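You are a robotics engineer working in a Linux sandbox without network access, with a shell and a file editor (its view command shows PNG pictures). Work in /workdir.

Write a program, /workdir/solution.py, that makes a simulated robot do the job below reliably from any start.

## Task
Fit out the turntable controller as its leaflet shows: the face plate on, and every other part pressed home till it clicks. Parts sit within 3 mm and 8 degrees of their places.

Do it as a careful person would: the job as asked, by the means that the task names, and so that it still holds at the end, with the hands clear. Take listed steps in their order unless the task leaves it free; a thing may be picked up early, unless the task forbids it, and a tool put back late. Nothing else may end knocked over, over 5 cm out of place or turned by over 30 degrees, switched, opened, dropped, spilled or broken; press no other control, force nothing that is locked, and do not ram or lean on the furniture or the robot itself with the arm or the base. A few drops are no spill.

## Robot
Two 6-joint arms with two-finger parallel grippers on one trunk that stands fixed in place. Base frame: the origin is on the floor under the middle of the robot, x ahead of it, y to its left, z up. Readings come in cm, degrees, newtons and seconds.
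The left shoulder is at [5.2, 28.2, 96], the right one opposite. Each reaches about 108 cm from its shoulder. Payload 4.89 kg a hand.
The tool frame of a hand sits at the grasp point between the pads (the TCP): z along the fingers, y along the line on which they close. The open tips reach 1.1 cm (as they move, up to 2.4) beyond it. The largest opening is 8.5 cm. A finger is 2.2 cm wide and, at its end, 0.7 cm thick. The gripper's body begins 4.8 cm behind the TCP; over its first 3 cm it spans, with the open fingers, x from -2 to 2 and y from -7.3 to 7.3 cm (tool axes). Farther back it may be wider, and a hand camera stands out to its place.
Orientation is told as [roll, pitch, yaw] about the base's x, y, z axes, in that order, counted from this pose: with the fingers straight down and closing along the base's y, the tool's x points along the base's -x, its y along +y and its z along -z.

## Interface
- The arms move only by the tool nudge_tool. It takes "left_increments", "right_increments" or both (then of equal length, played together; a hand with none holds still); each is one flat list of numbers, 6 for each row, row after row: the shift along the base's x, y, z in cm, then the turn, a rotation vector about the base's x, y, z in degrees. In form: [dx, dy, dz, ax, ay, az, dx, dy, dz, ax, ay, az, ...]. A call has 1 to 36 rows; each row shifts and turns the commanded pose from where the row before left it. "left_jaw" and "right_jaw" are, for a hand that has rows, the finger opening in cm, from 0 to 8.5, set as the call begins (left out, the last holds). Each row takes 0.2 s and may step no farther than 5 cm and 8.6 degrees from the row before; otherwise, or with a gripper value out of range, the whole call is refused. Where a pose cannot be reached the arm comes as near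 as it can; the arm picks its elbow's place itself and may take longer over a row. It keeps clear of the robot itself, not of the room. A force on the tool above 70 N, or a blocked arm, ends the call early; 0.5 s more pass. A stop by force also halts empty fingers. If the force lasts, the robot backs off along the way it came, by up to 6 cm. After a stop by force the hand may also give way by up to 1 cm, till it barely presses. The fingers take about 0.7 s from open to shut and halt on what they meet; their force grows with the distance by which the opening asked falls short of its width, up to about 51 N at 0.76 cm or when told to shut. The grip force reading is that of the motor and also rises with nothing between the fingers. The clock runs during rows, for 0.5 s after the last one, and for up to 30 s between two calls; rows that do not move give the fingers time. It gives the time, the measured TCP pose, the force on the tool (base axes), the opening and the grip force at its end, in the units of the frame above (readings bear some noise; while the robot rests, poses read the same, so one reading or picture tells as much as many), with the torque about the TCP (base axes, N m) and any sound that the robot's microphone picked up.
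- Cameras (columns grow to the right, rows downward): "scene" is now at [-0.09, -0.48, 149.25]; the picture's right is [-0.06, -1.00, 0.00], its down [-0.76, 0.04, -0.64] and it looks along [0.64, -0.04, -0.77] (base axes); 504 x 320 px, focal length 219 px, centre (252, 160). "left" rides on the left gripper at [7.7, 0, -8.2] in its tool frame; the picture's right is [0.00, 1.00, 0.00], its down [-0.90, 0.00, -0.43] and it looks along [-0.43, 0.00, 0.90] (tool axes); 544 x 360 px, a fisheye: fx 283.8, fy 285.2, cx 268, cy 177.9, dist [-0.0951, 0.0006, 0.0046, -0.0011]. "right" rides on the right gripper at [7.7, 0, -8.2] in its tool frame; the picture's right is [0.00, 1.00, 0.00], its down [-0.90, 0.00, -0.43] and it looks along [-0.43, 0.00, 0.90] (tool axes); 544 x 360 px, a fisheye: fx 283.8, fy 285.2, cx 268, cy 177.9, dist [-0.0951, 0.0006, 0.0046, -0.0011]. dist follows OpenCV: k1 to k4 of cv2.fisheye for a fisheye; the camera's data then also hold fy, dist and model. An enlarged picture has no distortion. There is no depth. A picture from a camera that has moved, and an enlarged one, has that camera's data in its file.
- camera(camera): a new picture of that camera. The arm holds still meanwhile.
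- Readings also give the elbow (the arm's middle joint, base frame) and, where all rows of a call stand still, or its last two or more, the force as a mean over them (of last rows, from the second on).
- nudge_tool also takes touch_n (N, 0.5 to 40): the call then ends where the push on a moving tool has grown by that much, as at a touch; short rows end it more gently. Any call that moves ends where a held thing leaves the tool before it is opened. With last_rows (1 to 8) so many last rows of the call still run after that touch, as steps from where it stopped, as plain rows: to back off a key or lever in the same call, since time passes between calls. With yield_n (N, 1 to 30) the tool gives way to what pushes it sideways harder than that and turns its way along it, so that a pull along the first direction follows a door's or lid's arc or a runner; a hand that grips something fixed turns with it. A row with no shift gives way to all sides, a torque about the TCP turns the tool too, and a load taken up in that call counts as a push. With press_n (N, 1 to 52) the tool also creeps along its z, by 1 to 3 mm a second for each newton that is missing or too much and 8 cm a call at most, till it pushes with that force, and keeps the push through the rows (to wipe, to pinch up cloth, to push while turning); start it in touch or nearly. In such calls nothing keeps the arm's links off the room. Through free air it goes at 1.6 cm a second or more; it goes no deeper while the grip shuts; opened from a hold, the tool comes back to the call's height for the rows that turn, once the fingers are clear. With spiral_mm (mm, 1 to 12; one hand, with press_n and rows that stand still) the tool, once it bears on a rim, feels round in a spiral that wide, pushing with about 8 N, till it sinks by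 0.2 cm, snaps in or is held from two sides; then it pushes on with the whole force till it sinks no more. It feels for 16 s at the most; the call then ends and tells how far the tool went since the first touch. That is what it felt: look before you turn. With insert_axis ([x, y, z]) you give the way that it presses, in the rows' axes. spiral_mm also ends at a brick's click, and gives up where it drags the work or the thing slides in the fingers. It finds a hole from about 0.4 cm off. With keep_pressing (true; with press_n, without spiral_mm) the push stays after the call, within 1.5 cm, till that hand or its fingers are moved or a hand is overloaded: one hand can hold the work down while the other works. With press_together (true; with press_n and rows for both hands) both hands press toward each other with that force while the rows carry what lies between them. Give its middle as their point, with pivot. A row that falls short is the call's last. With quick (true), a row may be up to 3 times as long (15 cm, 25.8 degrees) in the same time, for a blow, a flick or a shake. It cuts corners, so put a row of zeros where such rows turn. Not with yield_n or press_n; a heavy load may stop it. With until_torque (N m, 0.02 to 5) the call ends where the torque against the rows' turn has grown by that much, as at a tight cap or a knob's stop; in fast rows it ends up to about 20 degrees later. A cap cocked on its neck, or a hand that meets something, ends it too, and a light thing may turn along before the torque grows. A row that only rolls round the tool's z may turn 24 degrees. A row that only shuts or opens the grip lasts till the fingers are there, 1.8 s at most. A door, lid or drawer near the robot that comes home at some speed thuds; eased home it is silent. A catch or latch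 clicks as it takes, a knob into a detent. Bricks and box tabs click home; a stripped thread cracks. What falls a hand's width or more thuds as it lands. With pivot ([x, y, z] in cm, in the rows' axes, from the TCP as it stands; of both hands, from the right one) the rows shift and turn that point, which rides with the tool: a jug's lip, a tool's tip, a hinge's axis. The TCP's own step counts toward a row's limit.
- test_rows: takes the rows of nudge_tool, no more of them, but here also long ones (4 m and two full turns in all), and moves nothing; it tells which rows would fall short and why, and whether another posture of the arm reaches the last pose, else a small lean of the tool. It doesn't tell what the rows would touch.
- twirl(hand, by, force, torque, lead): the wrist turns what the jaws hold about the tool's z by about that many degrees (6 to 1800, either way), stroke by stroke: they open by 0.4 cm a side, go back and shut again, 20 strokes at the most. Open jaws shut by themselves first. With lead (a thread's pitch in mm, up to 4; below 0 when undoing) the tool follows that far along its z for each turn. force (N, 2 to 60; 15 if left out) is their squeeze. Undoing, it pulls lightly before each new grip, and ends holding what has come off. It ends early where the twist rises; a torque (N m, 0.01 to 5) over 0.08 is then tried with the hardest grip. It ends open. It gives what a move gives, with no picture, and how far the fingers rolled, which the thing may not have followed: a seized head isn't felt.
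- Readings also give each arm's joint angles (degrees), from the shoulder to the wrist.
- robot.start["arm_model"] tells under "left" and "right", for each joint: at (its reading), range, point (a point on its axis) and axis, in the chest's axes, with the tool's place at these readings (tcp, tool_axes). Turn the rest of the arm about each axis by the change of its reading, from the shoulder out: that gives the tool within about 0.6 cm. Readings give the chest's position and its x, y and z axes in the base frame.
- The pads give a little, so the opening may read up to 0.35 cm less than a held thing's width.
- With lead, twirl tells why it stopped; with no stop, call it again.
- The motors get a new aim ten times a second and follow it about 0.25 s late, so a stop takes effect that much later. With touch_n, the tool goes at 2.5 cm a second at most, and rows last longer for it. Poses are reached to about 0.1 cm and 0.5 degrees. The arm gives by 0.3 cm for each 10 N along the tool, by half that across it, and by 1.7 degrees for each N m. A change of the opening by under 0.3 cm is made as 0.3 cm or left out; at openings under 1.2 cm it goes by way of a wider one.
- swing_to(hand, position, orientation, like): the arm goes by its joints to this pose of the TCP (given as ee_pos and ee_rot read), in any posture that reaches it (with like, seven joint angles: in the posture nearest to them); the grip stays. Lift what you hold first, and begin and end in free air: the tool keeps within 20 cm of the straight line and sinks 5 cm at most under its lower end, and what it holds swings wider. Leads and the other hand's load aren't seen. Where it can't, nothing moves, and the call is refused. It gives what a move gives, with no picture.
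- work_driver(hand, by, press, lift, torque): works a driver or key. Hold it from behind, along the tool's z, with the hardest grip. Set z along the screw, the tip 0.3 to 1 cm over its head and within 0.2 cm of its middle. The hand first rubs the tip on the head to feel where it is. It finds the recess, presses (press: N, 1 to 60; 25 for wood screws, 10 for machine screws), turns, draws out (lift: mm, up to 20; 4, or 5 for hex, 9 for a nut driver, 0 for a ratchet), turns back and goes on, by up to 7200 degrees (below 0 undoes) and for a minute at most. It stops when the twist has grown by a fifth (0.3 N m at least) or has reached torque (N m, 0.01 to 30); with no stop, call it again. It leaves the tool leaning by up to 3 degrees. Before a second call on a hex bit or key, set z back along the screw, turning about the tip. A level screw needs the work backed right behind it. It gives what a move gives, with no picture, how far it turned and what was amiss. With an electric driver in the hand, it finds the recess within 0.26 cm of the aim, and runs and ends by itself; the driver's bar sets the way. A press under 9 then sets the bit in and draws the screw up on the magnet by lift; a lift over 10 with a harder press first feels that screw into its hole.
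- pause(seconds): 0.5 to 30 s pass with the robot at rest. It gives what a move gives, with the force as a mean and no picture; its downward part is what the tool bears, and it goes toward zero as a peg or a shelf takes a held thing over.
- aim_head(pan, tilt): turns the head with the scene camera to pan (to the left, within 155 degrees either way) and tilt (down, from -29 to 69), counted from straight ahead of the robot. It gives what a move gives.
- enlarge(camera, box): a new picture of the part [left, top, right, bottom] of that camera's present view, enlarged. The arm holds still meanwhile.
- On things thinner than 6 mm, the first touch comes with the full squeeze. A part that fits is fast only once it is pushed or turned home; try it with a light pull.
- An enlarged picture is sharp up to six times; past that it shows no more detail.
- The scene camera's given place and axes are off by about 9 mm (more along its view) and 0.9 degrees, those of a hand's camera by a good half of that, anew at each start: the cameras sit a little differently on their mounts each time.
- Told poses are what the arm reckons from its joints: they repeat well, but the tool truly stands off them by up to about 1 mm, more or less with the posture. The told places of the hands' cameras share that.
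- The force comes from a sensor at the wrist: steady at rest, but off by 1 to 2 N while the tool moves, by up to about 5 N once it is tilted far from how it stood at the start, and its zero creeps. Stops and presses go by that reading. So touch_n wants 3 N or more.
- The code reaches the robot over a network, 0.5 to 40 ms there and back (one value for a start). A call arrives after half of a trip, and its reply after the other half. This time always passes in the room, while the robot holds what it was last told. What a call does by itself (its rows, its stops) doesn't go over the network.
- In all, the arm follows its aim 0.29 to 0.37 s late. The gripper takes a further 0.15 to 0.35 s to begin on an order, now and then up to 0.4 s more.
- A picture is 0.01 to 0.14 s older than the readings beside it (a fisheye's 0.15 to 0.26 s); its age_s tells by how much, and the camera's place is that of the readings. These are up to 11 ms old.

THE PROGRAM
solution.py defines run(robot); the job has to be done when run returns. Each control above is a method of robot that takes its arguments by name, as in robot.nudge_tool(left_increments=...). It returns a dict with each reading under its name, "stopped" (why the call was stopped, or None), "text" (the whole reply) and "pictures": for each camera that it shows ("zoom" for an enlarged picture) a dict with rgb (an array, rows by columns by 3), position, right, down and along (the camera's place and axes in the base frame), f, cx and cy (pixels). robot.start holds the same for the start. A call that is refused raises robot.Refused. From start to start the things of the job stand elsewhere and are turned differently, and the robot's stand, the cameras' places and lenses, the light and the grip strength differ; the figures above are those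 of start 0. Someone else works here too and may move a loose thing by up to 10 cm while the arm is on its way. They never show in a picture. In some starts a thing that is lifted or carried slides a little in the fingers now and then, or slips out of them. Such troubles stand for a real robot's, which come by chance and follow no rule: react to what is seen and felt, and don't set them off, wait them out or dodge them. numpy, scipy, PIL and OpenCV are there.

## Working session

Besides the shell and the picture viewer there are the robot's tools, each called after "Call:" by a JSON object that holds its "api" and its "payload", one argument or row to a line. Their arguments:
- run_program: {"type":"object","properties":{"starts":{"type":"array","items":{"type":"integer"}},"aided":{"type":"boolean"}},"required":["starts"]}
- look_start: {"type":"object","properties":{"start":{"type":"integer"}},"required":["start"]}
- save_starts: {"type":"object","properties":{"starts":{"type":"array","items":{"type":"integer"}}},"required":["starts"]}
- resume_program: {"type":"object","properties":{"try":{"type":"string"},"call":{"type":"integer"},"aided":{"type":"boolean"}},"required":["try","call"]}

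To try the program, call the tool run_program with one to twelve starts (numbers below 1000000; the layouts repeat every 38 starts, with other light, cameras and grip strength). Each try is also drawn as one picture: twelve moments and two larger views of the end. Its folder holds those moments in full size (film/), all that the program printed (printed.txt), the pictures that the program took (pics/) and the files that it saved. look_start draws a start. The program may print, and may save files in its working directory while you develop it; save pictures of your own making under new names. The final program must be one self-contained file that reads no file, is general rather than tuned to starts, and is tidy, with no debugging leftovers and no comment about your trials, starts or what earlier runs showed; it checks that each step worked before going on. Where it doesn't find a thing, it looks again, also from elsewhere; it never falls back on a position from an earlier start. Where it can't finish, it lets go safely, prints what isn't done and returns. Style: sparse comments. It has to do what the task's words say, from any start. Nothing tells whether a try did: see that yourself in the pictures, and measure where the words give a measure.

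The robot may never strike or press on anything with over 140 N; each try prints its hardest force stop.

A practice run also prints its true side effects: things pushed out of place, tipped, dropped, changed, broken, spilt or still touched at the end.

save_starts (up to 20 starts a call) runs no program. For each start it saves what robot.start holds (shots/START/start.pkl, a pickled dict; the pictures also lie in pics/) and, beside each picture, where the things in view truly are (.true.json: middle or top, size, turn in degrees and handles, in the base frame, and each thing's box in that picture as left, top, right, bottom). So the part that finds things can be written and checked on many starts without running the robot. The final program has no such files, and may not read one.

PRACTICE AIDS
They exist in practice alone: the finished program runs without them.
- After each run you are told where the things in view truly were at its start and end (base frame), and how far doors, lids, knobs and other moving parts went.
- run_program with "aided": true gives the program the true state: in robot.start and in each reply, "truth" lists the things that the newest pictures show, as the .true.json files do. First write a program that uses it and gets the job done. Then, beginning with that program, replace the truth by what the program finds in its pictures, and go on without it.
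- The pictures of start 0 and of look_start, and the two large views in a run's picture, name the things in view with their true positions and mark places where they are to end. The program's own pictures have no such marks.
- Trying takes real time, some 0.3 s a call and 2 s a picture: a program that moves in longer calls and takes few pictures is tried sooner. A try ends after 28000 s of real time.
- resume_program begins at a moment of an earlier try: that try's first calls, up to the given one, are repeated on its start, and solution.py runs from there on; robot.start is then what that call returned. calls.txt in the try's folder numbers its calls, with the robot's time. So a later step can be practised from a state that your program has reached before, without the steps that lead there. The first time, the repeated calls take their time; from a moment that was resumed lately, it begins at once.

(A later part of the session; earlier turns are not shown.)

```bash
cd /workdir; cat > tab.py <<'E'
import json,pickle
for s in range(38):
    seen={}
    for c in ['scene','left','right']:
        d=json.load(open(f'shots/{s}/pics/000_{c}.true.json'))
        for t in d['things']:
            seen[(t['name'],tuple(t['centre']))]=t
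    st=pickle.load(open(f'shots/{s}/start.pkl','rb'))
    print(s, st['left_ee_pos'], st['right_ee_pos'], st['head pan, tilt'], st['chest position'])
    if s<4:
      for k,t in sorted(seen.items()): print('   ',t['name'],t['centre'],t.get('size'),t.get('yaw'),t.get('tilt'))
    else:
      print('   ', '; '.join(f"{t['name'].split()[-1][:5]} {t['centre'][0]:.0f},{t['centre'][1]:.0f},{t['centre'][2]:.1f} y{t.get('yaw')} t{t.get('tilt')}" for k,t in sorted(seen.items())))
E
python3 tab.py
```

```text
0 [67.45, 25.02, 105.9] [61.08, -38.75, 100.23] [-3.3, 49.9] [0.01, 0.01, 96.0]
    blue work board [67.2, -5.0, 74.4] [62.0, 30.0, 0.9] -45.0 0
    controller chassis [71.8, -1.3, 78.0] [21.0, 14.4, 6.2] 31.0 0
    controller leaflet [99.9, 7.0, 87.3] [42.0, 19.3, 26.5] -39.0 0
    face plate [47.0, 1.8, 75.6] [19.2, 4.0, 1.5] -45.0 0
    fluted knob [67.5, -20.1, 75.7] [2.2, 2.2, 1.6] -134.0 0
    fluted knob [74.2, -30.0, 75.7] [2.2, 2.2, 1.6] -115.0 0
    fuse carrier [68.8, -25.3, 75.5] [2.6, 1.2, 2.4] -143.0 90
    fuse carrier [82.5, -22.9, 75.5] [2.6, 1.2, 2.4] 15.0 90
    long terminal plug [48.0, 15.0, 75.5] [3.2, 1.3, 2.4] -125.0 90
    orange relay [60.6, 16.9, 76.0] [2.8, 2.2, 4.2] -80.0 90
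    purple cloth [66.5, 32.8, 75.6] None None None
    red lamp lens [89.9, -8.2, 75.7] [1.7, 1.7, 1.6] -78.0 0
    round capacitor [48.9, 8.6, 76.1] [2.5, 2.5, 3.9] -30.0 90
    short terminal plug [58.1, -10.5, 75.5] [1.7, 1.3, 2.4] -25.0 90
    timer module [78.9, -12.7, 75.6] [4.6, 1.5, 3.0] -172.0 90
1 [63.7, 29.24, 108.62] [53.14, -17.76, 108.29] [-5.5, 52.3] [0.0, 0.0, 95.98]
    blue work board [63.6, -1.4, 74.4] [62.0, 30.0, 0.9] -45.0 0
    controller chassis [65.1, 0.0, 78.0] [21.0, 14.4, 6.2] -45.0 0
    face plate [43.5, 5.3, 75.6] [19.2, 4.0, 1.5] -45.0 0
    fluted knob [68.8, -29.1, 75.3] [2.2, 2.2, 1.6] -27.0 33
    fluted knob [82.5, 3.0, 75.1] [2.2, 2.2, 1.6] -49.0 90
    fuse carrier [73.4, -24.8, 75.5] [2.6, 1.2, 2.4] 118.0 90
    fuse carrier [88.0, -3.8, 75.3] [2.6, 1.2, 2.4] -94.0 70
    long terminal plug [69.8, 12.8, 75.5] [3.2, 1.3, 2.4] -17.0 90
    orange relay [54.2, 18.5, 76.0] [2.8, 2.2, 4.2] 180.0 90
    purple cloth [62.9, 36.4, 75.6] None None None
    red lamp lens [65.1, -17.6, 75.7] [1.7, 1.7, 1.6] 139.0 0
    round capacitor [56.8, 11.4, 76.1] [2.5, 2.5, 3.9] -67.0 90
    short terminal plug [49.8, 20.6, 75.5] [1.7, 1.3, 2.4] -48.0 90
    timer module [84.3, -11.3, 75.6] [4.6, 1.5, 3.0] 161.0 90
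2 [69.27, 25.13, 101.26] [54.65, -23.35, 104.6] [6.4, 51.1] [-0.0, -0.01, 95.99]
    blue work board [63.6, -1.4, 74.4] [62.0, 30.0, 0.9] -45.0 0
    controller chassis [65.1, 0.0, 78.0] [21.0, 14.4, 6.2] -45.0 0
    controller leaflet [95.5, 12.7, 87.3] [42.0, 19.3, 26.5] -51.0 0
    face plate [42.8, 15.8, 75.6] [19.2, 4.0, 1.5] -42.0 0
    fluted knob [68.0, -16.0, 75.7] [2.2, 2.2, 1.6] -75.0 0
    fluted knob [93.8, -11.7, 75.7] [2.2, 2.2, 1.6] 82.0 0
    fuse carrier [72.0, -27.1, 75.5] [2.6, 1.2, 2.4] -36.0 90
    fuse carrier [84.7, -15.6, 75.5] [2.6, 1.2, 2.4] 74.0 90
    long terminal plug [55.9, 12.1, 75.5] [3.2, 1.3, 2.4] -65.0 90
    orange relay [54.8, 28.3, 76.0] [2.8, 2.2, 4.2] -18.0 90
    purple cloth [62.9, 36.4, 75.6] None None None
    red lamp lens [60.5, -16.2, 75.7] [1.7, 1.7, 1.6] 19.0 0
    round capacitor [50.3, 24.7, 76.1] [2.5, 2.5, 3.9] -149.0 90
    short terminal plug [68.5, 10.0, 75.5] [1.7, 1.3, 2.4] 52.0 90
    timer module [89.6, -6.3, 75.6] [4.6, 1.5, 3.0] 128.0 90
3 [60.61, 24.38, 102.14] [58.21, -22.47, 106.43] [6.3, 48.2] [-0.0, 0.02, 96.01]
    blue work board [73.8, 3.7, 74.4] [62.0, 30.0, 0.9] -44.0 0
    controller chassis [75.2, 5.2, 78.0] [21.0, 14.4, 6.2] -44.0 0
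    controller leaflet [99.9, 22.8, 87.3] [42.0, 19.3, 26.5] -59.0 0
    face plate [53.6, 10.3, 75.6] [19.2, 4.0, 1.5] -44.0 0
    fluted knob [76.7, -18.6, 75.7] [2.2, 2.2, 1.6] 97.0 0
    fluted knob [86.9, -11.4, 75.7] [2.2, 2.2, 1.6] -139.0 0
    fuse carrier [72.9, -15.7, 75.5] [2.6, 1.2, 2.4] 137.0 90
    fuse carrier [92.4, -7.7, 75.5] [2.6, 1.2, 2.4] -63.0 90
    long terminal plug [62.0, 31.2, 75.5] [3.2, 1.3, 2.4] -152.0 90
    orange relay [53.4, 18.9, 76.0] [2.8, 2.2, 4.2] 112.0 90
    purple cloth [70.0, 43.4, 75.6] None None None
    red lamp lens [99.1, -0.9, 75.7] [1.7, 1.7, 1.6] 43.0 0
    round capacitor [74.5, 22.7, 76.1] [2.5, 2.5, 3.9] -87.0 90
    short terminal plug [61.1, 22.0, 75.5] [1.7, 1.3, 2.4] 95.0 90
    timer module [83.9, -7.7, 75.6] [4.6, 1.5, 3.0] 135.0 90
4 [59.95, 24.44, 105.48] [68.56, -27.32, 102.96] [-2.7, 51.0] [-0.0, -0.0, 95.99]
    board 64,-2,74.4 y-45.0 t0; chass 65,-1,78.0 y-45.0 t0; plate 44,4,75.6 y-45.0 t0; knob 62,-19,75.7 y158.0 t0; knob 72,-26,75.7 y11.0 t0; carri 72,-18,75.5 y-54.0 t90; carri 84,-14,75.5 y-59.0 t90; plug 53,17,75.5 y1.0 t90; relay 55,25,76.0 y-172.0 t90; cloth 63,36,75.6 yNone tNone; lens 86,-4,75.7 y85.0 t0; capac 42,14,76.1 y-24.0 t90; plug 51,24,75.5 y-38.0 t90; modul 95,-13,75.6 y138.0 t90
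5 [58.78, 18.19, 108.34] [65.82, -37.26, 104.21] [-5.4, 47.3] [-0.01, -0.0, 96.0]
    board 73,-11,74.4 y-46.0 t0; chass 74,-10,78.0 y-46.0 t0; plate 53,-4,75.6 y-46.0 t0; knob 81,-39,75.7 y-18.0 t0; knob 97,-25,75.7 y32.0 t0; carri 87,-35,75.5 y-62.0 t90; carri 102,-19,75.2 y137.0 t127; plug 60,2,75.5 y-26.0 t90; relay 53,5,76.0 y-23.0 t90; cloth 74,26,75.6 yNone tNone; lens 85,-30,75.7 y29.0 t0; capac 64,16,76.1 y-168.0 t90; plug 66,3,75.5 y-10.0 t90; modul 93,-21,75.6 y-69.0 t90
6 [59.85, 25.94, 103.42] [50.98, -23.29, 103.41] [-8.0, 48.0] [0.01, -0.01, 96.0]
    board 74,-5,74.4 y-45.0 t0; chass 76,-7,78.0 y-131.0 t0; plate 55,-1,75.6 y133.0 t0; knob 81,-28,75.7 y161.0 t0; knob 85,-23,75.7 y76.0 t0; carri 93,-16,75.5 y140.0 t90; carri 96,-8,75.5 y-137.0 t90; plug 53,12,75.5 y-133.0 t90; relay 65,5,76.0 y67.0 t90; cloth 74,33,75.6 yNone tNone; lens 83,-34,75.7 y-160.0 t0; capac 65,-2,76.1 y18.0 t90; plug 66,11,75.5 y-119.0 t90; modul 93,-0,75.3 y106.0 t102
7 [67.21, 15.86, 101.88] [51.16, -22.85, 103.22] [-3.7, 49.8] [0.01, 0.0, 95.99]
    board 66,-5,74.4 y-46.0 t0; chass 68,-3,78.0 y-46.0 t0; leafl 94,10,87.3 y-48.0 t0; plate 46,2,75.6 y-46.0 t0; knob 76,-33,75.7 y-71.0 t0; knob 91,-10,75.7 y3.0 t0; carri 81,-27,75.5 y110.0 t90; carri 94,-16,75.5 y145.0 t90; plug 56,22,75.5 y-17.0 t90; relay 64,12,76.0 y125.0 t90; cloth 66,33,75.6 yNone tNone; lens 88,-3,74.8 y-108.0 t0; capac 59,17,76.1 y-94.0 t90; plug 51,9,75.5 y130.0 t90; modul 70,-29,75.6 y142.0 t90
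8 [57.14, 15.82, 100.94] [64.5, -45.69, 102.97] [-5.0, 48.3] [-0.01, -0.01, 96.01]
    board 71,-9,74.4 y-47.0 t0; chass 80,-9,78.0 y49.0 t0; plate 51,-2,75.6 y-47.0 t0; knob 84,-21,75.7 y96.0 t0; knob 88,-16,75.7 y121.0 t0; carri 75,-33,75.5 y-162.0 t90; carri 83,-34,75.5 y95.0 t90; plug 68,1,75.5 y-22.0 t90; relay 61,10,76.0 y131.0 t90; cloth 70,29,75.6 yNone tNone; lens 68,-25,75.7 y93.0 t0; capac 60,-13,76.1 y-33.0 t90; plug 62,20,75.5 y-140.0 t90; modul 94,-21,75.6 y71.0 t90
9 [56.78, 22.03, 102.51] [58.31, -25.61, 109.49] [-1.1, 47.5] [-0.01, -0.01, 95.98]
    board 75,1,74.4 y-44.0 t0; chass 76,2,78.0 y-44.0 t0; plate 55,8,75.6 y-44.0 t0; knob 76,-18,75.7 y-41.0 t0; knob 94,-14,75.7 y-121.0 t0; carri 84,-10,75.5 y-153.0 t90; carri 88,-18,75.5 y44.0 t90; plug 68,17,75.5 y174.0 t90; relay 54,17,76.0 y73.0 t90; cloth 74,40,75.6 yNone tNone; lens 98,2,74.8 y109.0 t0; capac 72,24,76.1 y-57.0 t89; plug 62,27,75.5 y-143.0 t90; modul 85,-24,75.6 y-34.0 t90
10 [63.99, 35.43, 99.97] [54.8, -11.73, 108.37] [10.9, 51.1] [-0.01, 0.01, 95.98]
    board 68,8,74.4 y-44.0 t0; chass 70,9,78.0 y-44.0 t0; leafl 100,21,87.3 y-34.0 t0; plate 44,19,75.6 y-7.0 t0; knob 64,-8,75.7 y-105.0 t0; knob 95,-1,75.7 y110.0 t0; carri 75,-6,75.5 y-30.0 t90; carri 78,-1,75.5 y103.0 t90; plug 70,24,75.5 y-172.0 t90; relay 53,12,76.0 y80.0 t90; cloth 66,47,75.6 yNone tNone; lens 73,-12,75.7 y28.0 t0; capac 65,29,76.1 y142.0 t90; plug 56,6,75.5 y-123.0 t90; modul 79,-16,75.6 y-127.0 t90
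11 [59.56, 10.77, 104.06] [66.84, -44.16, 104.74] [-7.1, 49.2] [0.01, -0.01, 96.0]
    board 71,-9,74.4 y-45.0 t0; chass 73,-8,78.0 y-45.0 t0; leafl 97,8,87.3 y-42.0 t0; plate 51,-3,75.6 y-45.0 t0; knob 69,-30,75.1 y-39.0 t90; knob 88,-31,75.7 y-175.0 t0; carri 78,-32,75.5 y-54.0 t90; plug 57,5,75.5 y-30.0 t90; relay 56,13,76.0 y-62.0 t90; cloth 70,29,75.6 yNone tNone; lens 93,-8,74.8 y-80.0 t0; capac 66,5,76.1 y18.0 t90; plug 66,13,75.5 y49.0 t90; modul 67,-24,75.6 y118.0 t90
12 [67.84, 23.89, 104.64] [61.03, -41.15, 101.77] [-10.3, 48.6] [0.0, -0.01, 95.99]
    board 72,-12,74.4 y-45.0 t0; chass 74,-10,78.0 y-45.0 t0; leafl 102,5,87.3 y-38.0 t0; plate 52,-5,75.6 y-45.0 t0; knob 94,-16,75.7 y114.0 t0; knob 97,-24,75.7 y20.0 t0; carri 86,-35,75.5 y-17.0 t90; carri 105,-22,75.0 y-45.0 t51; plug 59,10,75.5 y84.0 t90; relay 54,0,76.0 y-52.0 t90; cloth 74,26,75.6 yNone tNone; lens 82,-38,75.7 y63.0 t0; capac 76,3,76.1 y-174.0 t90; plug 60,5,75.5 y22.0 t90; modul 70,-28,75.6 y166.0 t90
13 [60.16, 15.22, 110.15] [52.77, -37.13, 105.89] [-12.3, 48.1] [-0.01, -0.02, 96.01]
    chass 79,-2,78.0 y-142.0 t0; plate 57,-2,75.6 y-44.0 t0; knob 86,-22,75.7 y90.0 t0; knob 99,-10,75.7 y-60.0 t0; carri 86,-39,74.6 y136.0 t90; carri 86,-28,75.5 y27.0 t90; plug 67,-12,75.5 y-38.0 t90; relay 62,1,76.0 y-8.0 t90; cloth 77,29,75.6 yNone tNone; lens 95,-2,74.8 y162.0 t161; capac 68,7,76.1 y72.0 t90; plug 63,12,75.5 y50.0 t90; modul 92,-33,75.6 y-103.0 t90
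14 [55.06, 10.34, 100.51] [64.37, -33.33, 109.67] [-0.3, 49.1] [-0.01, 0.0, 95.99]
    board 67,-5,74.4 y-45.0 t0; chass 65,-11,78.0 y40.0 t0; plate 47,2,75.6 y-45.0 t0; knob 87,-18,75.7 y111.0 t0; knob 98,-15,75.7 y-31.0 t0; carri 70,-26,75.5 y-139.0 t90; carri 95,-11,75.5 y-57.0 t90; plug 72,7,75.5 y-28.0 t90; relay 50,10,76.0 y66.0 t90; cloth 66,33,75.6 yNone tNone; lens 82,-9,75.7 y118.0 t0; capac 62,20,76.1 y-161.0 t90; plug 63,14,75.5 y-136.0 t90; modul 75,-29,75.6 y108.0 t90
15 [53.2, 17.68, 105.18] [52.81, -30.54, 102.59] [1.0, 47.6] [0.01, -0.01, 95.99]
    board 75,-5,74.4 y-44.0 t0; chass 77,-3,78.0 y-77.0 t0; plate 54,8,75.6 y148.0 t0; knob 90,-16,75.7 y-148.0 t0; knob 95,-18,75.7 y-94.0 t0; carri 83,-23,75.5 y35.0 t90; carri 103,-11,75.5 y-52.0 t90; plug 58,13,76.1 y-44.0 t0; relay 67,22,76.0 y-173.0 t90; cloth 74,33,75.6 yNone tNone; lens 75,-20,75.7 y-148.0 t0; capac 61,16,76.1 y-120.0 t90; plug 66,12,75.5 y55.0 t90; modul 83,-32,75.6 y-89.0 t90
16 [54.9, 11.27, 102.37] [58.09, -32.03, 106.58] [-1.0, 50.9] [-0.01, -0.01, 96.01]
    board 68,-6,74.4 y-45.0 t0; chass 70,-6,78.0 y-45.0 t0; plate 48,0,75.6 y-45.0 t0; knob 80,-25,75.7 y0.0 t0; knob 84,-19,75.7 y148.0 t0; carri 68,-25,75.5 y113.0 t90; carri 88,-14,75.5 y32.0 t90; plug 68,14,75.5 y75.0 t90; relay 74,6,76.0 y161.0 t90; cloth 66,33,75.6 yNone tNone; lens 75,-28,75.7 y36.0 t0; capac 54,9,76.1 y-142.0 t90; plug 60,12,75.5 y-108.0 t90; modul 77,-21,75.6 y146.0 t90
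17 [69.9, 31.42, 102.21] [62.85, -27.81, 104.62] [12.5, 44.1] [0.0, 0.01, 96.01]
    board 64,-1,74.4 y-45.0 t0; chass 65,0,78.0 y-45.0 t0; leafl 94,11,87.3 y-48.0 t0; plate 50,-1,75.6 y-43.0 t0; knob 66,-22,75.7 y132.0 t0; knob 78,2,75.7 y64.0 t0; carri 75,-28,75.5 y161.0 t90; carri 88,-2,74.6 y-55.0 t90; plug 60,22,75.5 y-141.0 t90; relay 48,9,76.0 y-146.0 t90; cloth 63,36,75.6 yNone tNone; lens 85,-18,75.7 y162.0 t0; capac 50,20,76.1 y-52.0 t90; plug 39,11,75.5 y47.0 t90; modul 94,-9,75.1 y126.0 t106
18 [53.78, 15.8, 107.33] [64.23, -45.95, 106.36] [0.9, 49.7] [0.0, -0.01, 96.0]
    board 74,-6,74.4 y-46.0 t0; chass 75,-5,78.0 y-46.0 t0; plate 52,4,75.6 y126.0 t0; knob 72,-19,75.7 y-44.0 t0; carri 73,-25,75.5 y-21.0 t90; carri 90,-3,75.5 y179.0 t90; plug 61,3,75.5 y132.0 t90; relay 65,7,76.0 y-139.0 t90; cloth 74,33,75.6 yNone tNone; lens 76,-22,75.7 y75.0 t0; capac 58,15,76.1 y-55.0 t90; plug 57,8,75.5 y56.0 t90; modul 91,-16,75.6 y-6.0 t90
19 [67.13, 30.87, 108.68] [53.61, -27.69, 103.03] [-0.3, 47.8] [0.0, 0.0, 96.0]
    board 74,4,74.4 y-44.0 t0; chass 76,4,78.0 y139.0 t0; plate 55,7,75.6 y139.0 t0; knob 80,-20,75.7 y-62.0 t0; carri 78,-15,75.5 y20.0 t90; carri 95,-11,75.5 y63.0 t90; plug 78,16,75.5 y-45.0 t90; relay 59,17,76.0 y36.0 t90; cloth 74,40,75.6 yNone tNone; lens 86,-15,75.7 y111.0 t0; capac 72,23,76.1 y11.0 t90; plug 67,22,75.5 y-68.0 t90; modul 83,-25,75.6 y141.0 t90
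20 [54.41, 13.51, 105.0] [54.14, -35.2, 103.36] [-15.3, 42.8] [-0.0, 0.01, 96.0]
    board 74,-12,74.4 y-45.0 t0; chass 76,-14,78.0 y-118.0 t0; plate 54,-5,75.6 y-45.0 t0; knob 83,-33,75.7 y158.0 t0; knob 87,-30,75.7 y19.0 t0; carri 74,-34,75.2 y-67.0 t108; carri 96,-29,75.5 y-77.0 t90; plug 61,7,75.5 y-132.0 t90; relay 72,10,76.0 y-130.0 t90; cloth 74,26,75.6 yNone tNone; lens 99,-10,74.8 y-124.0 t90; capac 55,7,76.1 y-39.0 t90; plug 63,-3,75.5 y-125.0 t90; modul 102,-19,75.6 y94.0 t90
21 [70.74, 38.73, 102.1] [56.28, -19.04, 106.15] [10.1, 50.7] [-0.0, -0.0, 96.0]
    board 64,5,74.4 y-46.0 t0; chass 59,6,78.0 y-132.0 t0; leafl 92,23,87.3 y-48.0 t0; plate 41,20,75.6 y-40.0 t0; knob 82,7,75.7 y-170.0 t0; knob 89,-6,75.7 y-174.0 t0; carri 64,-13,75.5 y-114.0 t90; carri 93,-2,75.0 y-93.0 t73; plug 47,9,75.5 y-138.0 t90; relay 67,18,76.0 y-137.0 t90; cloth 63,43,75.6 yNone tNone; lens 70,-22,75.7 y57.0 t0; capac 58,20,76.1 y174.0 t90; plug 63,22,75.5 y-80.0 t90; modul 74,-14,75.6 y19.0 t90
22 [62.09, 20.24, 102.64] [53.23, -17.7, 104.13] [1.0, 52.9] [-0.01, -0.01, 96.02]
    board 63,5,74.4 y-47.0 t0; chass 64,7,78.0 y-47.0 t0; leafl 92,23,87.3 y-49.0 t0; plate 43,13,75.6 y-47.0 t0; knob 70,-20,75.7 y-83.0 t0; knob 74,-16,75.7 y69.0 t0; carri 61,-11,75.5 y31.0 t90; carri 67,-14,75.5 y43.0 t90; plug 44,20,75.5 y115.0 t90; relay 66,23,76.0 y-82.0 t90; cloth 63,43,75.6 yNone tNone; lens 84,-9,75.7 y-55.0 t0; capac 59,25,76.1 y-115.0 t90; plug 48,26,75.5 y-6.0 t90; modul 76,-3,75.6 y-46.0 t90
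23 [63.35, 27.55, 106.58] [63.24, -20.77, 100.87] [-3.9, 48.7] [-0.0, -0.01, 96.01]
    board 79,-1,74.4 y-46.0 t0; chass 80,0,78.0 y-46.0 t0; plate 52,11,75.6 y134.0 t0; knob 77,-15,75.7 y59.0 t0; carri 87,-21,75.5 y-169.0 t90; carri 98,-1,75.5 y178.0 t90; plug 59,16,75.5 y55.0 t90; relay 75,20,76.0 y159.0 t90; cloth 77,36,75.6 yNone tNone; lens 89,-16,75.7 y133.0 t0; capac 72,16,76.1 y-12.0 t90; plug 67,14,75.5 y-178.0 t90; modul 88,-27,75.6 y36.0 t90
24 [54.29, 24.75, 107.39] [65.0, -24.74, 107.36] [1.6, 46.4] [0.0, 0.01, 95.99]
    board 78,-1,74.4 y-45.0 t0; chass 79,0,78.0 y-45.0 t0; plate 58,13,75.6 y-117.0 t0; knob 79,-16,75.7 y-17.0 t0; knob 90,-16,75.7 y105.0 t0; carri 97,-11,75.5 y-91.0 t90; carri 99,-16,75.5 y141.0 t90; plug 85,12,75.5 y27.0 t90; relay 71,24,76.0 y-48.0 t90; cloth 77,36,75.6 yNone tNone; lens 91,-25,75.7 y-127.0 t0; capac 75,20,76.1 y-123.0 t90; plug 58,2,75.5 y-39.0 t90; modul 90,-9,75.6 y8.0 t90
25 [65.42, 28.08, 106.98] [65.32, -28.71, 108.67] [7.3, 49.3] [-0.0, 0.0, 96.0]
    board 68,2,74.4 y-45.0 t0; chass 69,3,78.0 y-45.0 t0; leafl 99,16,87.3 y-36.0 t0; plate 54,1,75.6 y126.0 t0; knob 67,-11,75.7 y120.0 t0; knob 85,-2,75.7 y-177.0 t0; carri 87,-15,75.5 y-156.0 t90; carri 92,-3,75.5 y70.0 t90; plug 55,11,75.5 y-47.0 t90; relay 65,23,76.0 y-49.0 t90; cloth 66,40,75.6 yNone tNone; lens 90,-12,75.7 y19.0 t0; capac 51,14,76.1 y160.0 t90; plug 59,28,75.5 y114.0 t90; modul 82,-21,75.6 y-66.0 t90
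26 [59.1, 19.6, 110.24] [52.57, -19.43, 104.59] [13.0, 53.1] [0.0, -0.0, 96.01]
    board 67,2,74.4 y-45.0 t0; chass 69,4,78.0 y-45.0 t0; plate 43,12,75.6 y-41.0 t0; knob 71,-14,75.7 y174.0 t0; knob 76,-10,75.7 y37.0 t0; carri 82,-7,75.5 y164.0 t90; carri 96,-8,75.5 y36.0 t90; plug 58,-2,75.5 y-2.0 t90; relay 50,12,76.0 y125.0 t90; cloth 66,40,75.6 yNone tNone; lens 86,-11,75.7 y-87.0 t0; capac 79,13,75.8 y-50.0 t110; plug 52,20,75.5 y109.0 t90; modul 93,-4,75.6 y175.0 t90
27 [60.75, 25.87, 104.91] [63.18, -29.75, 103.35] [-0.7, 47.0] [-0.01, -0.02, 96.01]
    board 77,-1,74.4 y-45.0 t0; chass 80,1,78.0 y-39.0 t0; plate 57,6,75.6 y-45.0 t0; knob 91,-24,75.7 y5.0 t0; knob 97,-15,75.7 y-37.0 t0; carri 85,-26,75.5 y106.0 t90; carri 92,-16,75.5 y179.0 t90; plug 58,18,75.5 y-111.0 t90; relay 58,12,76.0 y-159.0 t90; cloth 77,36,75.6 yNone tNone; lens 70,-19,74.8 y-65.0 t161; capac 64,19,76.1 y-38.0 t90; plug 81,15,75.5 y-176.0 t90; modul 81,-18,75.6 y-26.0 t90
28 [62.38, 36.1, 105.06] [56.81, -17.84, 104.01] [-0.1, 51.1] [-0.01, -0.01, 95.99]
    board 64,5,74.4 y-44.0 t0; chass 65,6,78.0 y-44.0 t0; leafl 93,22,87.3 y-46.0 t0; plate 43,11,75.6 y-44.0 t0; knob 66,-12,75.7 y-149.0 t0; knob 90,3,74.8 y-144.0 t0; carri 72,-22,75.5 y129.0 t90; carri 79,-19,75.5 y175.0 t90; plug 62,24,75.5 y-134.0 t90; relay 43,23,76.0 y106.0 t90; cloth 63,43,75.6 yNone tNone; lens 78,-0,75.7 y11.0 t0; capac 58,23,76.1 y-66.0 t90; plug 54,22,75.5 y23.0 t90; modul 72,-8,75.6 y146.0 t90
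29 [54.44, 13.2, 103.67] [57.87, -40.58, 110.15] [-4.7, 48.6] [-0.01, -0.01, 95.99]
    board 78,-8,74.4 y-45.0 t0; chass 84,-7,78.0 y55.0 t0; plate 55,0,75.6 y-16.0 t0; knob 89,-23,75.7 y163.0 t0; knob 106,-14,75.3 y4.0 t32; carri 74,-27,75.2 y-54.0 t121; carri 86,-33,75.5 y-21.0 t90; plug 81,9,75.5 y0.0 t90; relay 73,16,76.0 y-15.0 t90; cloth 77,29,75.6 yNone tNone; capac 70,3,76.1 y-5.0 t90; plug 63,13,75.5 y-141.0 t90; modul 94,-26,75.6 y-6.0 t90
30 [54.09, 14.55, 100.81] [65.2, -37.66, 100.9] [4.4, 48.5] [0.0, -0.01, 96.0]
    board 76,-6,74.4 y-43.0 t0; chass 74,-2,78.0 y138.0 t0; plate 56,0,75.6 y-43.0 t0; knob 82,-18,75.7 y-158.0 t0; carri 95,-20,75.5 y-174.0 t90; plug 65,11,75.5 y-151.0 t90; relay 57,8,76.0 y-65.0 t90; cloth 74,33,75.6 yNone tNone; lens 69,-24,74.9 y171.0 t131; capac 61,19,76.1 y143.0 t90; plug 69,19,75.5 y17.0 t90; modul 102,-12,75.6 y54.0 t90
31 [68.26, 26.93, 100.72] [63.46, -21.37, 109.06] [2.2, 49.0] [-0.0, -0.01, 95.98]
    board 75,2,74.4 y-46.0 t0; chass 76,4,78.0 y-46.0 t0; plate 50,15,75.6 y-39.0 t0; knob 90,-3,75.7 y-20.0 t0; knob 90,-18,75.7 y107.0 t0; carri 72,-11,75.5 y108.0 t90; carri 90,-11,75.5 y-167.0 t90; plug 60,3,75.5 y-127.0 t90; relay 61,14,76.0 y23.0 t90; cloth 74,40,75.6 yNone tNone; capac 61,24,76.1 y69.0 t90; plug 70,26,75.5 y-73.0 t90; modul 81,-22,75.6 y126.0 t90
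32 [47.05, -5.92, 110.67] [44.45, -63.11, 104.28] [-32.1, 54.0] [0.01, -0.0, 95.99]
    board 43,-42,74.4 y-91.0 t0; chass 45,-42,78.0 y-91.0 t0; leafl 75,-49,87.3 y-97.0 t0; coupl 60,-94,75.3 y-45.0 t0; plate 34,-23,75.6 y-91.0 t0; knob 43,-57,75.7 y-35.0 t0; knob 50,-61,75.7 y88.0 t0; carri 37,-68,75.5 y70.0 t90; carri 40,-63,75.5 y120.0 t90; plug 53,-23,75.5 y148.0 t90; relay 33,-37,76.0 y101.0 t90; cloth 70,-14,75.6 yNone tNone; lens 56,-68,75.7 y37.0 t0; capac 58,-32,76.1 y-67.0 t90; plug 41,-14,75.5 y162.0 t90; modul 29,-57,75.6 y77.0 t90
33 [58.26, 28.39, 105.15] [52.96, -18.38, 103.87] [1.0, 52.0] [-0.0, 0.02, 95.99]
    board 67,9,74.4 y-45.0 t0; chass 77,7,78.0 y-140.0 t0; plate 44,20,75.6 y112.0 t0; knob 66,-6,75.7 y1.0 t0; knob 78,-10,75.7 y129.0 t0; carri 72,-16,75.5 y16.0 t90; carri 79,-14,75.5 y9.0 t90; plug 59,28,75.5 y-143.0 t90; relay 52,26,76.0 y0.0 t90; cloth 66,47,75.6 yNone tNone; lens 91,3,75.7 y137.0 t0; capac 68,28,76.1 y-66.0 t89; plug 63,32,75.5 y-13.0 t90; modul 93,-3,75.6 y58.0 t90
34 [46.58, -8.89, 101.92] [20.74, -91.94, 107.55] [-57.4, 55.0] [-0.01, 0.01, 96.0]
    board 44,-41,74.4 y-88.0 t0; chass 46,-41,78.0 y-88.0 t0; plate 34,-22,75.6 y-88.0 t0; knob 30,-48,75.7 y-42.0 t0; knob 32,-64,75.7 y-18.0 t0; carri 33,-53,75.5 y-96.0 t90; carri 39,-68,75.5 y-149.0 t90; plug 56,-29,75.5 y49.0 t90; relay 53,-22,76.0 y7.0 t90; cloth 70,-14,75.6 yNone tNone; lens 56,-68,75.7 y-63.0 t0; capac 40,-19,76.1 y15.0 t90; plug 34,-36,75.5 y112.0 t90; modul 51,-56,75.6 y131.0 t90
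35 [62.56, 26.45, 104.17] [59.62, -36.27, 104.23] [-3.0, 49.9] [-0.0, 0.01, 96.01]
    board 71,-0,74.4 y-45.0 t0; chass 72,1,78.0 y-45.0 t0; plate 51,6,75.6 y-45.0 t0; knob 80,-31,75.7 y55.0 t0; knob 80,-25,75.7 y46.0 t0; carri 77,-21,75.5 y-106.0 t90; carri 84,-17,75.5 y59.0 t90; plug 55,14,75.5 y10.0 t90; relay 54,21,76.0 y77.0 t90; cloth 70,36,75.6 yNone tNone; lens 87,2,75.7 y-109.0 t0; capac 64,15,76.1 y13.0 t90; plug 69,20,75.5 y-37.0 t90; modul 68,-16,75.6 y69.0 t90
36 [62.17, 16.02, 104.19] [64.53, -36.28, 100.28] [0.5, 52.9] [0.01, -0.0, 96.0]
    board 65,-3,74.4 y-45.0 t0; chass 67,-1,78.0 y-45.0 t0; leafl 93,13,87.3 y-51.0 t0; plate 42,12,75.6 y147.0 t0; knob 72,-30,75.7 y-18.0 t0; knob 76,-28,75.7 y-128.0 t0; carri 82,-12,75.5 y33.0 t90; carri 86,-16,75.5 y-18.0 t90; plug 58,12,75.5 y-105.0 t90; relay 51,18,76.0 y40.0 t90; cloth 63,36,75.6 yNone tNone; lens 80,1,75.7 y-28.0 t0; capac 59,24,76.1 y-169.0 t90; plug 52,3,75.5 y-38.0 t90; modul 63,-24,75.2 y121.0 t69
37 [59.24, 24.83, 104.2] [57.57, -20.35, 100.99] [3.5, 49.2] [-0.01, 0.01, 95.99]
    board 68,8,74.4 y-45.0 t0; chass 69,9,78.0 y-45.0 t0; leafl 97,25,87.3 y-45.0 t0; plate 48,14,75.6 y-45.0 t0; knob 80,-14,75.7 y68.0 t0; carri 83,0,75.5 y-105.0 t90; carri 86,-8,75.5 y-163.0 t90; plug 62,27,75.5 y-6.0 t90; relay 57,16,76.0 y-126.0 t90; cloth 66,47,75.6 yNone tNone; lens 81,-7,75.7 y40.0 t0; capac 49,27,76.1 y159.0 t90; plug 59,24,75.5 y175.0 t90; modul 96,1,75.6 y-167.0 t90
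```

```bash
cd /workdir; cat > solution.py <<'E'
import numpy as np
def run(robot):
    robot.enlarge(camera="scene", box=[180,40,290,140])
    robot.enlarge(camera="scene", box=[180,40,240,95])
    robot.enlarge(camera="scene", box=[210,110,290,175])
    robot.enlarge(camera="scene", box=[170,100,330,230])
E
python3 -c "
import pickle,numpy as np,cv2
ims=[pickle.load(open(f'shots/{s}/start.pkl','rb'))['pictures']['scene']['rgb'] for s in range(12)]
g=np.vstack([np.hstack(ims[i*3:i*3+3]) for i in range(4)])
cv2.imwrite('pics/m.png',g[:,:,::-1])
"
```

```text
(no output)
```

Call:
{"api": "run_program", "payload": {
  "starts": [0]
}}

```text
start 0: the program ran to its end; ended at 0 s after 4 calls; force stops 0; side effects: none; picture: runs/004_start0/film.png
truly, at the start (base frame, cm): controller chassis middle [71.8, -1.3, 78.0], turned 31.0 degrees; face plate middle [47.0, 1.8, 75.6], turned -45.0 degrees; orange relay middle [60.6, 16.9, 76.0], turned -80.0 degrees; fuse carrier middle [82.5, -22.9, 75.5], turned 15.0 degrees; fuse carrier middle [68.8, -25.3, 75.5], turned -143.0 degrees; short terminal plug middle [58.1, -10.5, 75.5], turned -25.0 degrees; long terminal plug middle [48.0, 15.0, 75.5], turned -125.0 degrees; timer module middle [78.9, -12.7, 75.6], turned -172.0 degrees; round capacitor middle [48.9, 8.6, 76.1], turned -30.0 degrees; fluted knob middle [74.2, -30.0, 75.7], turned -115.0 degrees; fluted knob middle [67.5, -20.1, 75.7], turned -134.0 degrees; red lamp lens middle [89.9, -8.2, 75.7], turned -78.0 degrees; purple cloth middle [66.5, 32.8, 75.6], its own corners [[59.0, 42.5, 74.1], [71.1, 37.0, 74.1], [66.6, 22.7, 74.1], [63.5, 23.4, 74.1]], 26% lying open; blue work board middle [67.2, -5.0, 74.4], turned -45.0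 degrees; controller leaflet middle [99.9, 7.0, 87.3], turned -39.0 degrees
truly, at the end (base frame, cm): controller chassis middle [71.8, -1.3, 78.0], turned 31.0 degrees; face plate middle [47.0, 1.8, 75.6], turned -45.0 degrees; orange relay middle [60.6, 16.9, 76.0], turned -80.0 degrees; fuse carrier middle [82.5, -22.9, 75.5], turned 15.0 degrees; fuse carrier middle [68.8, -25.3, 75.5], turned -143.0 degrees; short terminal plug middle [58.1, -10.5, 75.5], turned -25.0 degrees; long terminal plug middle [48.0, 15.0, 75.5], turned -125.0 degrees; timer module middle [78.9, -12.7, 75.6], turned -172.0 degrees; round capacitor middle [48.9, 8.6, 76.1], turned -30.0 degrees; fluted knob middle [74.2, -30.0, 75.7], turned -115.0 degrees; fluted knob middle [67.5, -20.1, 75.7], turned -134.0 degrees; red lamp lens middle [89.9, -8.2, 75.7], turned -78.0 degrees; purple cloth middle [66.5, 32.8, 75.6], its own corners [[59.0, 42.5, 74.1], [71.1, 37.0, 74.1], [66.6, 22.7, 74.1], [63.5, 23.4, 74.1]], 26% lying open; blue work board middle [67.2, -5.0, 74.4], turned -45.0 degrees; controller leaflet middle [99.9, 7.0, 87.3], turned -39.0 degrees
```

View /workdir/pics/m.png

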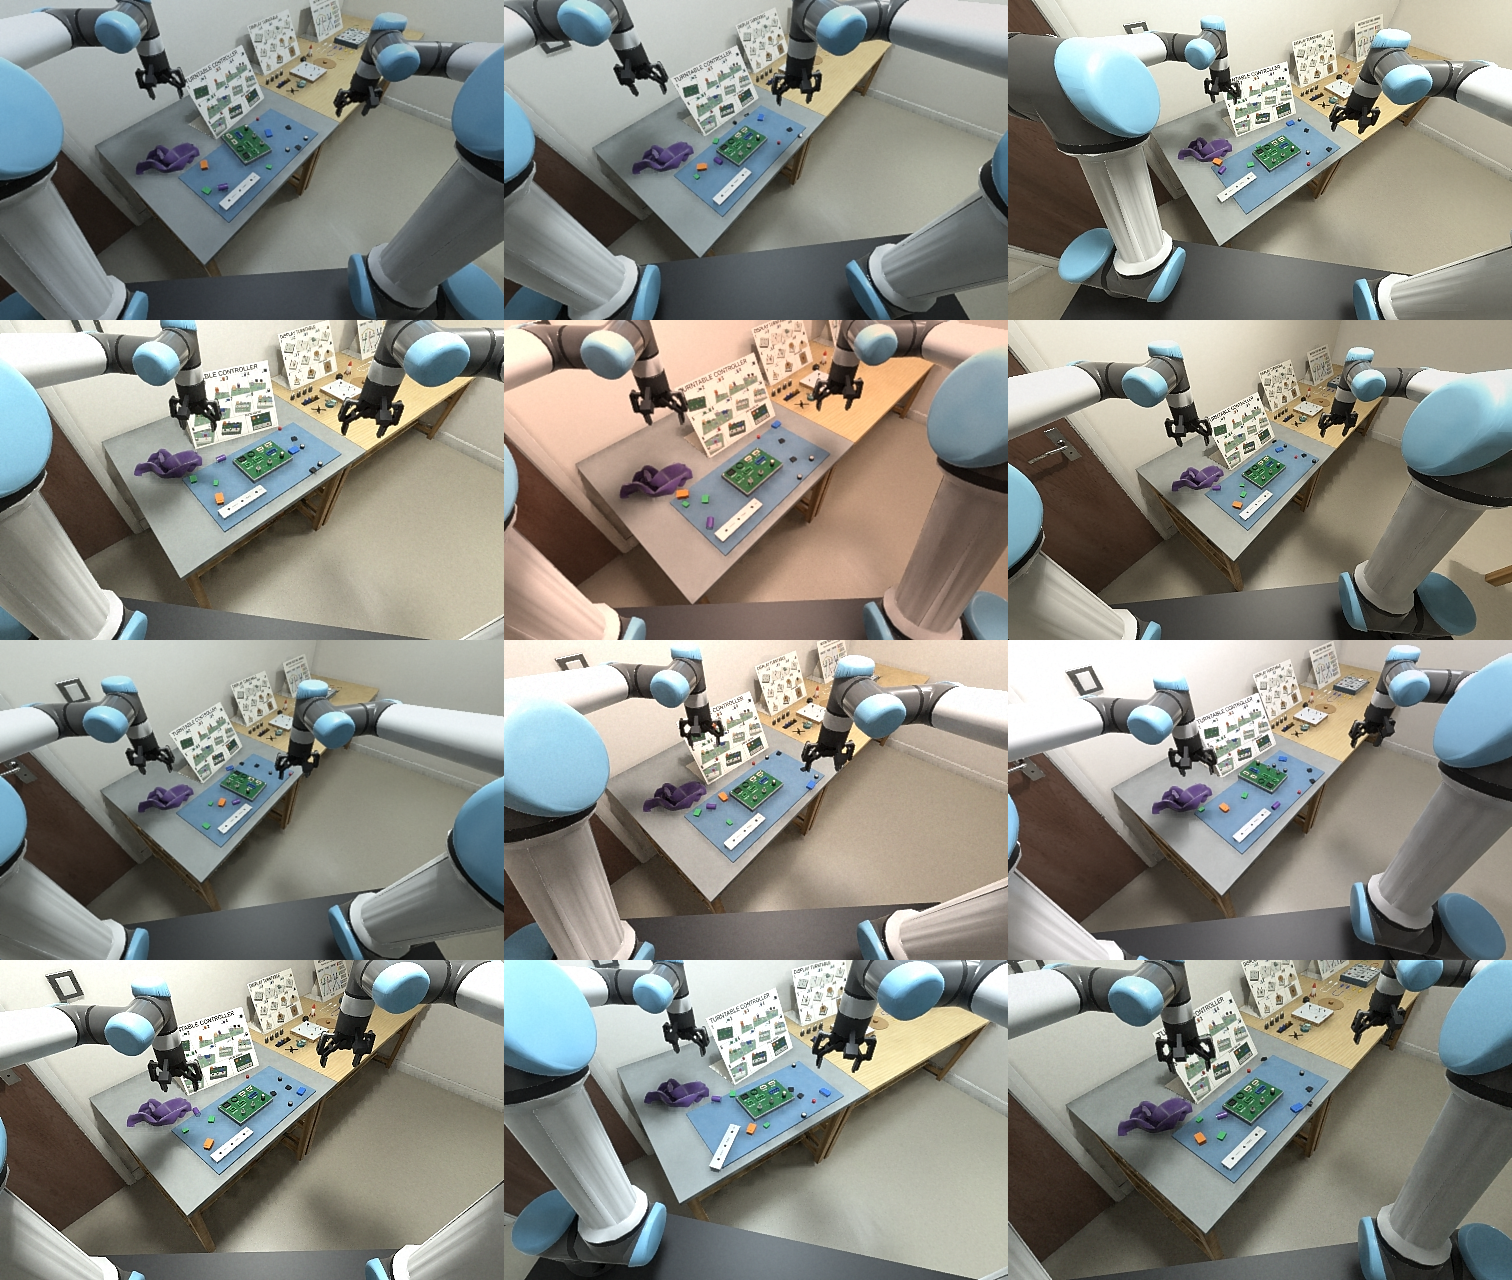

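```bash
cd /workdir; ls -R runs/004_start0; cat runs/004_start0/calls.txt; cat runs/004_start0/pics/*zoom*.json; python3 -c "
import glob
from PIL import Image
for f in sorted(glob.glob('runs/004_start0/pics/*.png')): print(f,Image.open(f).size)"
```

```text
runs/004_start0:
calls.txt
film
film.png
pics
printed.txt
solution.py

runs/004_start0/film:
00_0s.png
01_0s.png
02_0s.png
03_0s.png
04_0s.png
05_0s.png
06_0s.png
07_0s.png
08_0s.png
09_0s.png
10_0s.png
11_0s.png

runs/004_start0/pics:
000_left.json
000_left.png
000_right.json
000_right.png
000_scene.json
000_scene.png
001_zoom.json
001_zoom.png
002_zoom.json
002_zoom.png
003_zoom.json
003_zoom.png
004_zoom.json
004_zoom.png
1 0.0 s enlarge
2 0.1 s enlarge
3 0.1 s enlarge
4 0.1 s enlarge
{"position": [-0.09, -0.48, 149.25], "right": [-0.0569, -0.9984, 0.0], "down": [-0.7639, 0.0436, -0.6439], "along": [0.6428, -0.0367, -0.7651], "f": 700.1, "cx": 306.4, "cy": 384.0, "age_s": 0.039}{"position": [-0.09, -0.48, 149.25], "right": [-0.0569, -0.9984, 0.0], "down": [-0.7639, 0.0436, -0.6439], "along": [0.6428, -0.0367, -0.7651], "f": 1273.0, "cx": 496.4, "cy": 698.2, "age_s": 0.026}{"position": [-0.09, -0.48, 149.25], "right": [-0.0569, -0.9984, 0.0], "down": [-0.7639, 0.0436, -0.6439], "along": [0.6428, -0.0367, -0.7651], "f": 1077.1, "cx": 261.8, "cy": 246.2, "age_s": 0.033}{"position": [-0.08, -0.48, 149.25], "right": [-0.0569, -0.9984, 0.0], "down": [-0.7639, 0.0436, -0.6439], "along": [0.6428, -0.0367, -0.7651], "f": 538.6, "cx": 256.9, "cy": 147.7, "age_s": 0.053}runs/004_start0/pics/000_left.png (544, 360)
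runs/004_start0/pics/000_right.png (544, 360)
runs/004_start0/pics/000_scene.png (504, 320)
runs/004_start0/pics/001_zoom.png (504, 320)
runs/004_start0/pics/002_zoom.png (504, 320)
runs/004_start0/pics/003_zoom.png (504, 320)
runs/004_start0/pics/004_zoom.png (504, 320)
```

View /workdir/runs/004_start0/pics/001_zoom.png

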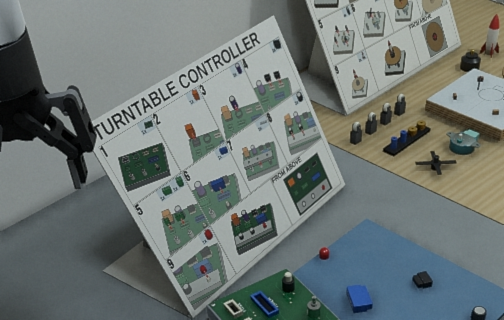

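View /workdir/runs/004_start0/pics/003_zoom.png

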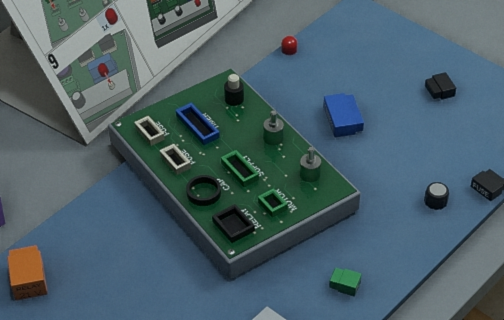

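View /workdir/runs/004_start0/film.png

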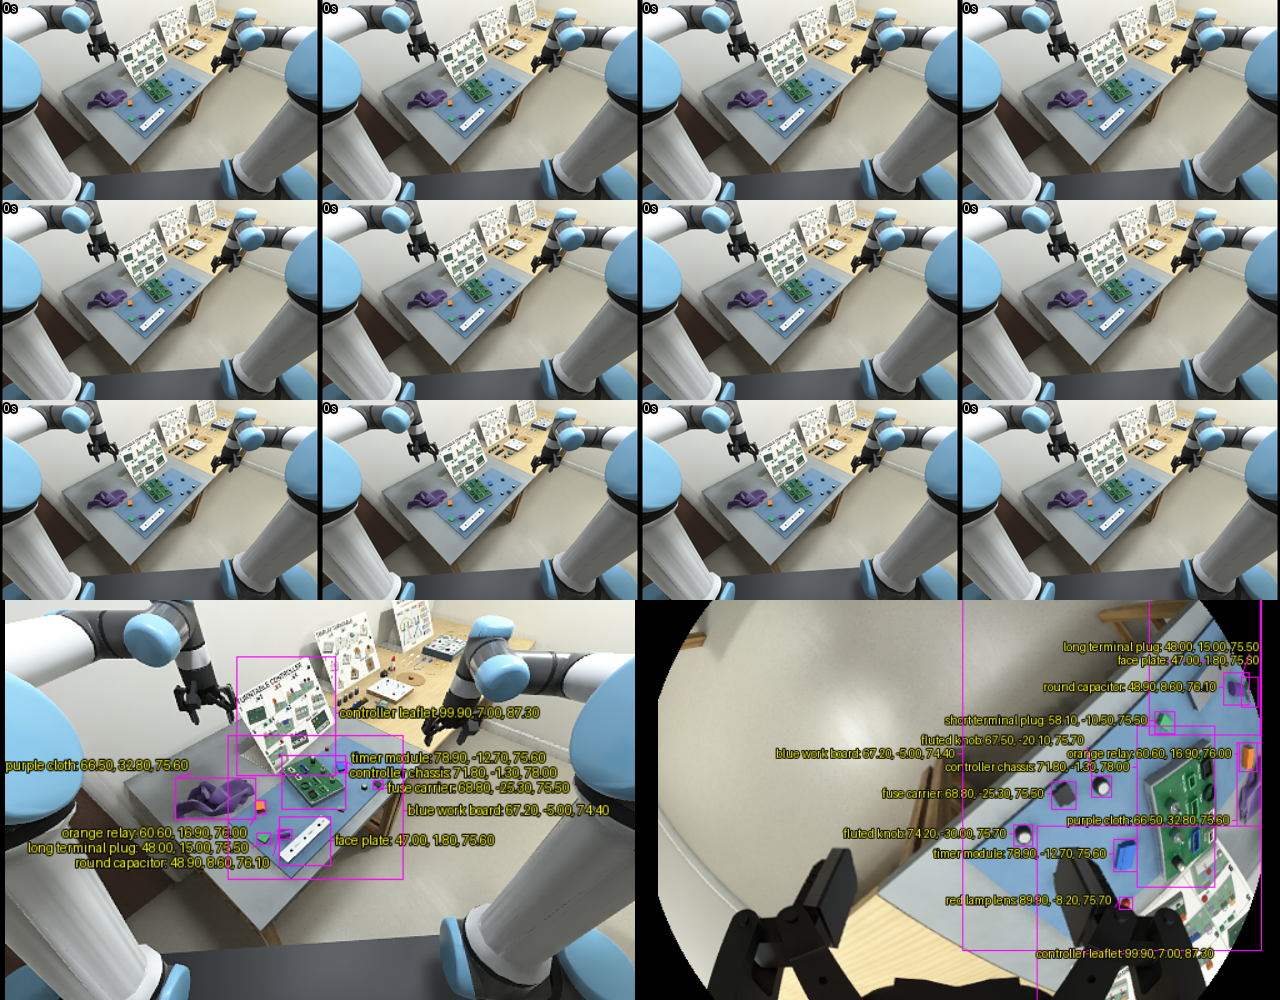

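```bash
cd /workdir; cat > lib0.py <<'E'
import numpy as np, cv2
from scipy.spatial.transform import Rotation as Rot
R0=np.diag([-1.,1,-1])
def Rof(rpy): return Rot.from_euler('xyz',rpy,degrees=True).as_matrix()@R0
def rpy(R): return Rot.from_matrix(R@R0).as_euler('xyz',degrees=True)
CAMP=np.array([7.7,0,-8.2])
CAMR=np.array([[0,1,0],[-0.9029,0,-0.4297],[-0.4297,0,0.9029]]).T
class B:
    def __init__(s,robot):
        s.r=robot; s.last=robot.start
    def pose(s,h):
        return np.array(s.last[h+'_ee_pos']),Rof(s.last[h+'_ee_rot'])
    def go(s,h,p,R=None,jaw=None,step=4.0,rstep=8.0,**kw):
        p0,Ra=s.pose(h)
        if R is None: R=Ra
        d=np.array(p,float)-p0; rv=Rot.from_matrix(R@Ra.T).as_rotvec(degrees=True)
        n=max(1,int(np.ceil(max(np.linalg.norm(d)/step,np.linalg.norm(rv)/rstep))))
        rows=[list(d/n)+list(rv/n)]*n
        a={h+'_increments':[float(v) for r in rows for v in r]}
        if jaw is not None: a[h+'_jaw']=jaw
        s.last=s.r.nudge_tool(**a,**kw)
        print('go',h,np.round(p,2),np.round(rpy(R),1),'->',s.last[h+'_ee_pos'],s.last[h+'_ee_rot'],s.last['stopped'],s.last['t'],list(s.last['pictures']))
        return s.last
    def look(s,h,cp,target,hint):
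        a=np.array(target,float)-cp; a/=np.linalg.norm(a)
        dn=np.array(hint,float); dn-=a*(dn@a); dn/=np.linalg.norm(dn)
        Rc=np.array([np.cross(dn,a),dn,a]).T
        R=Rc@CAMR.T
        return s.go(h,cp-R@CAMP,R)
E
cat lib0.py > solution.py; cat >> solution.py <<'E'
def run(robot):
    b=B(robot)
    c=np.array([99.9,7,87.3]); n=np.array([-.629*.85,-.777*.85,.52])
    b.go('right',[65,-25,105])
    r=b.look('right',c+38*n,c,[0,0,1])
    print(r['text'])
    robot.camera(camera='right')
    for i in range(4):
        for j in range(3):
            x=110+i*80; y=70+j*70
            robot.enlarge(camera='right',box=[x-10,y-10,x+100,y+80])
E
```

```text
(no output)
```

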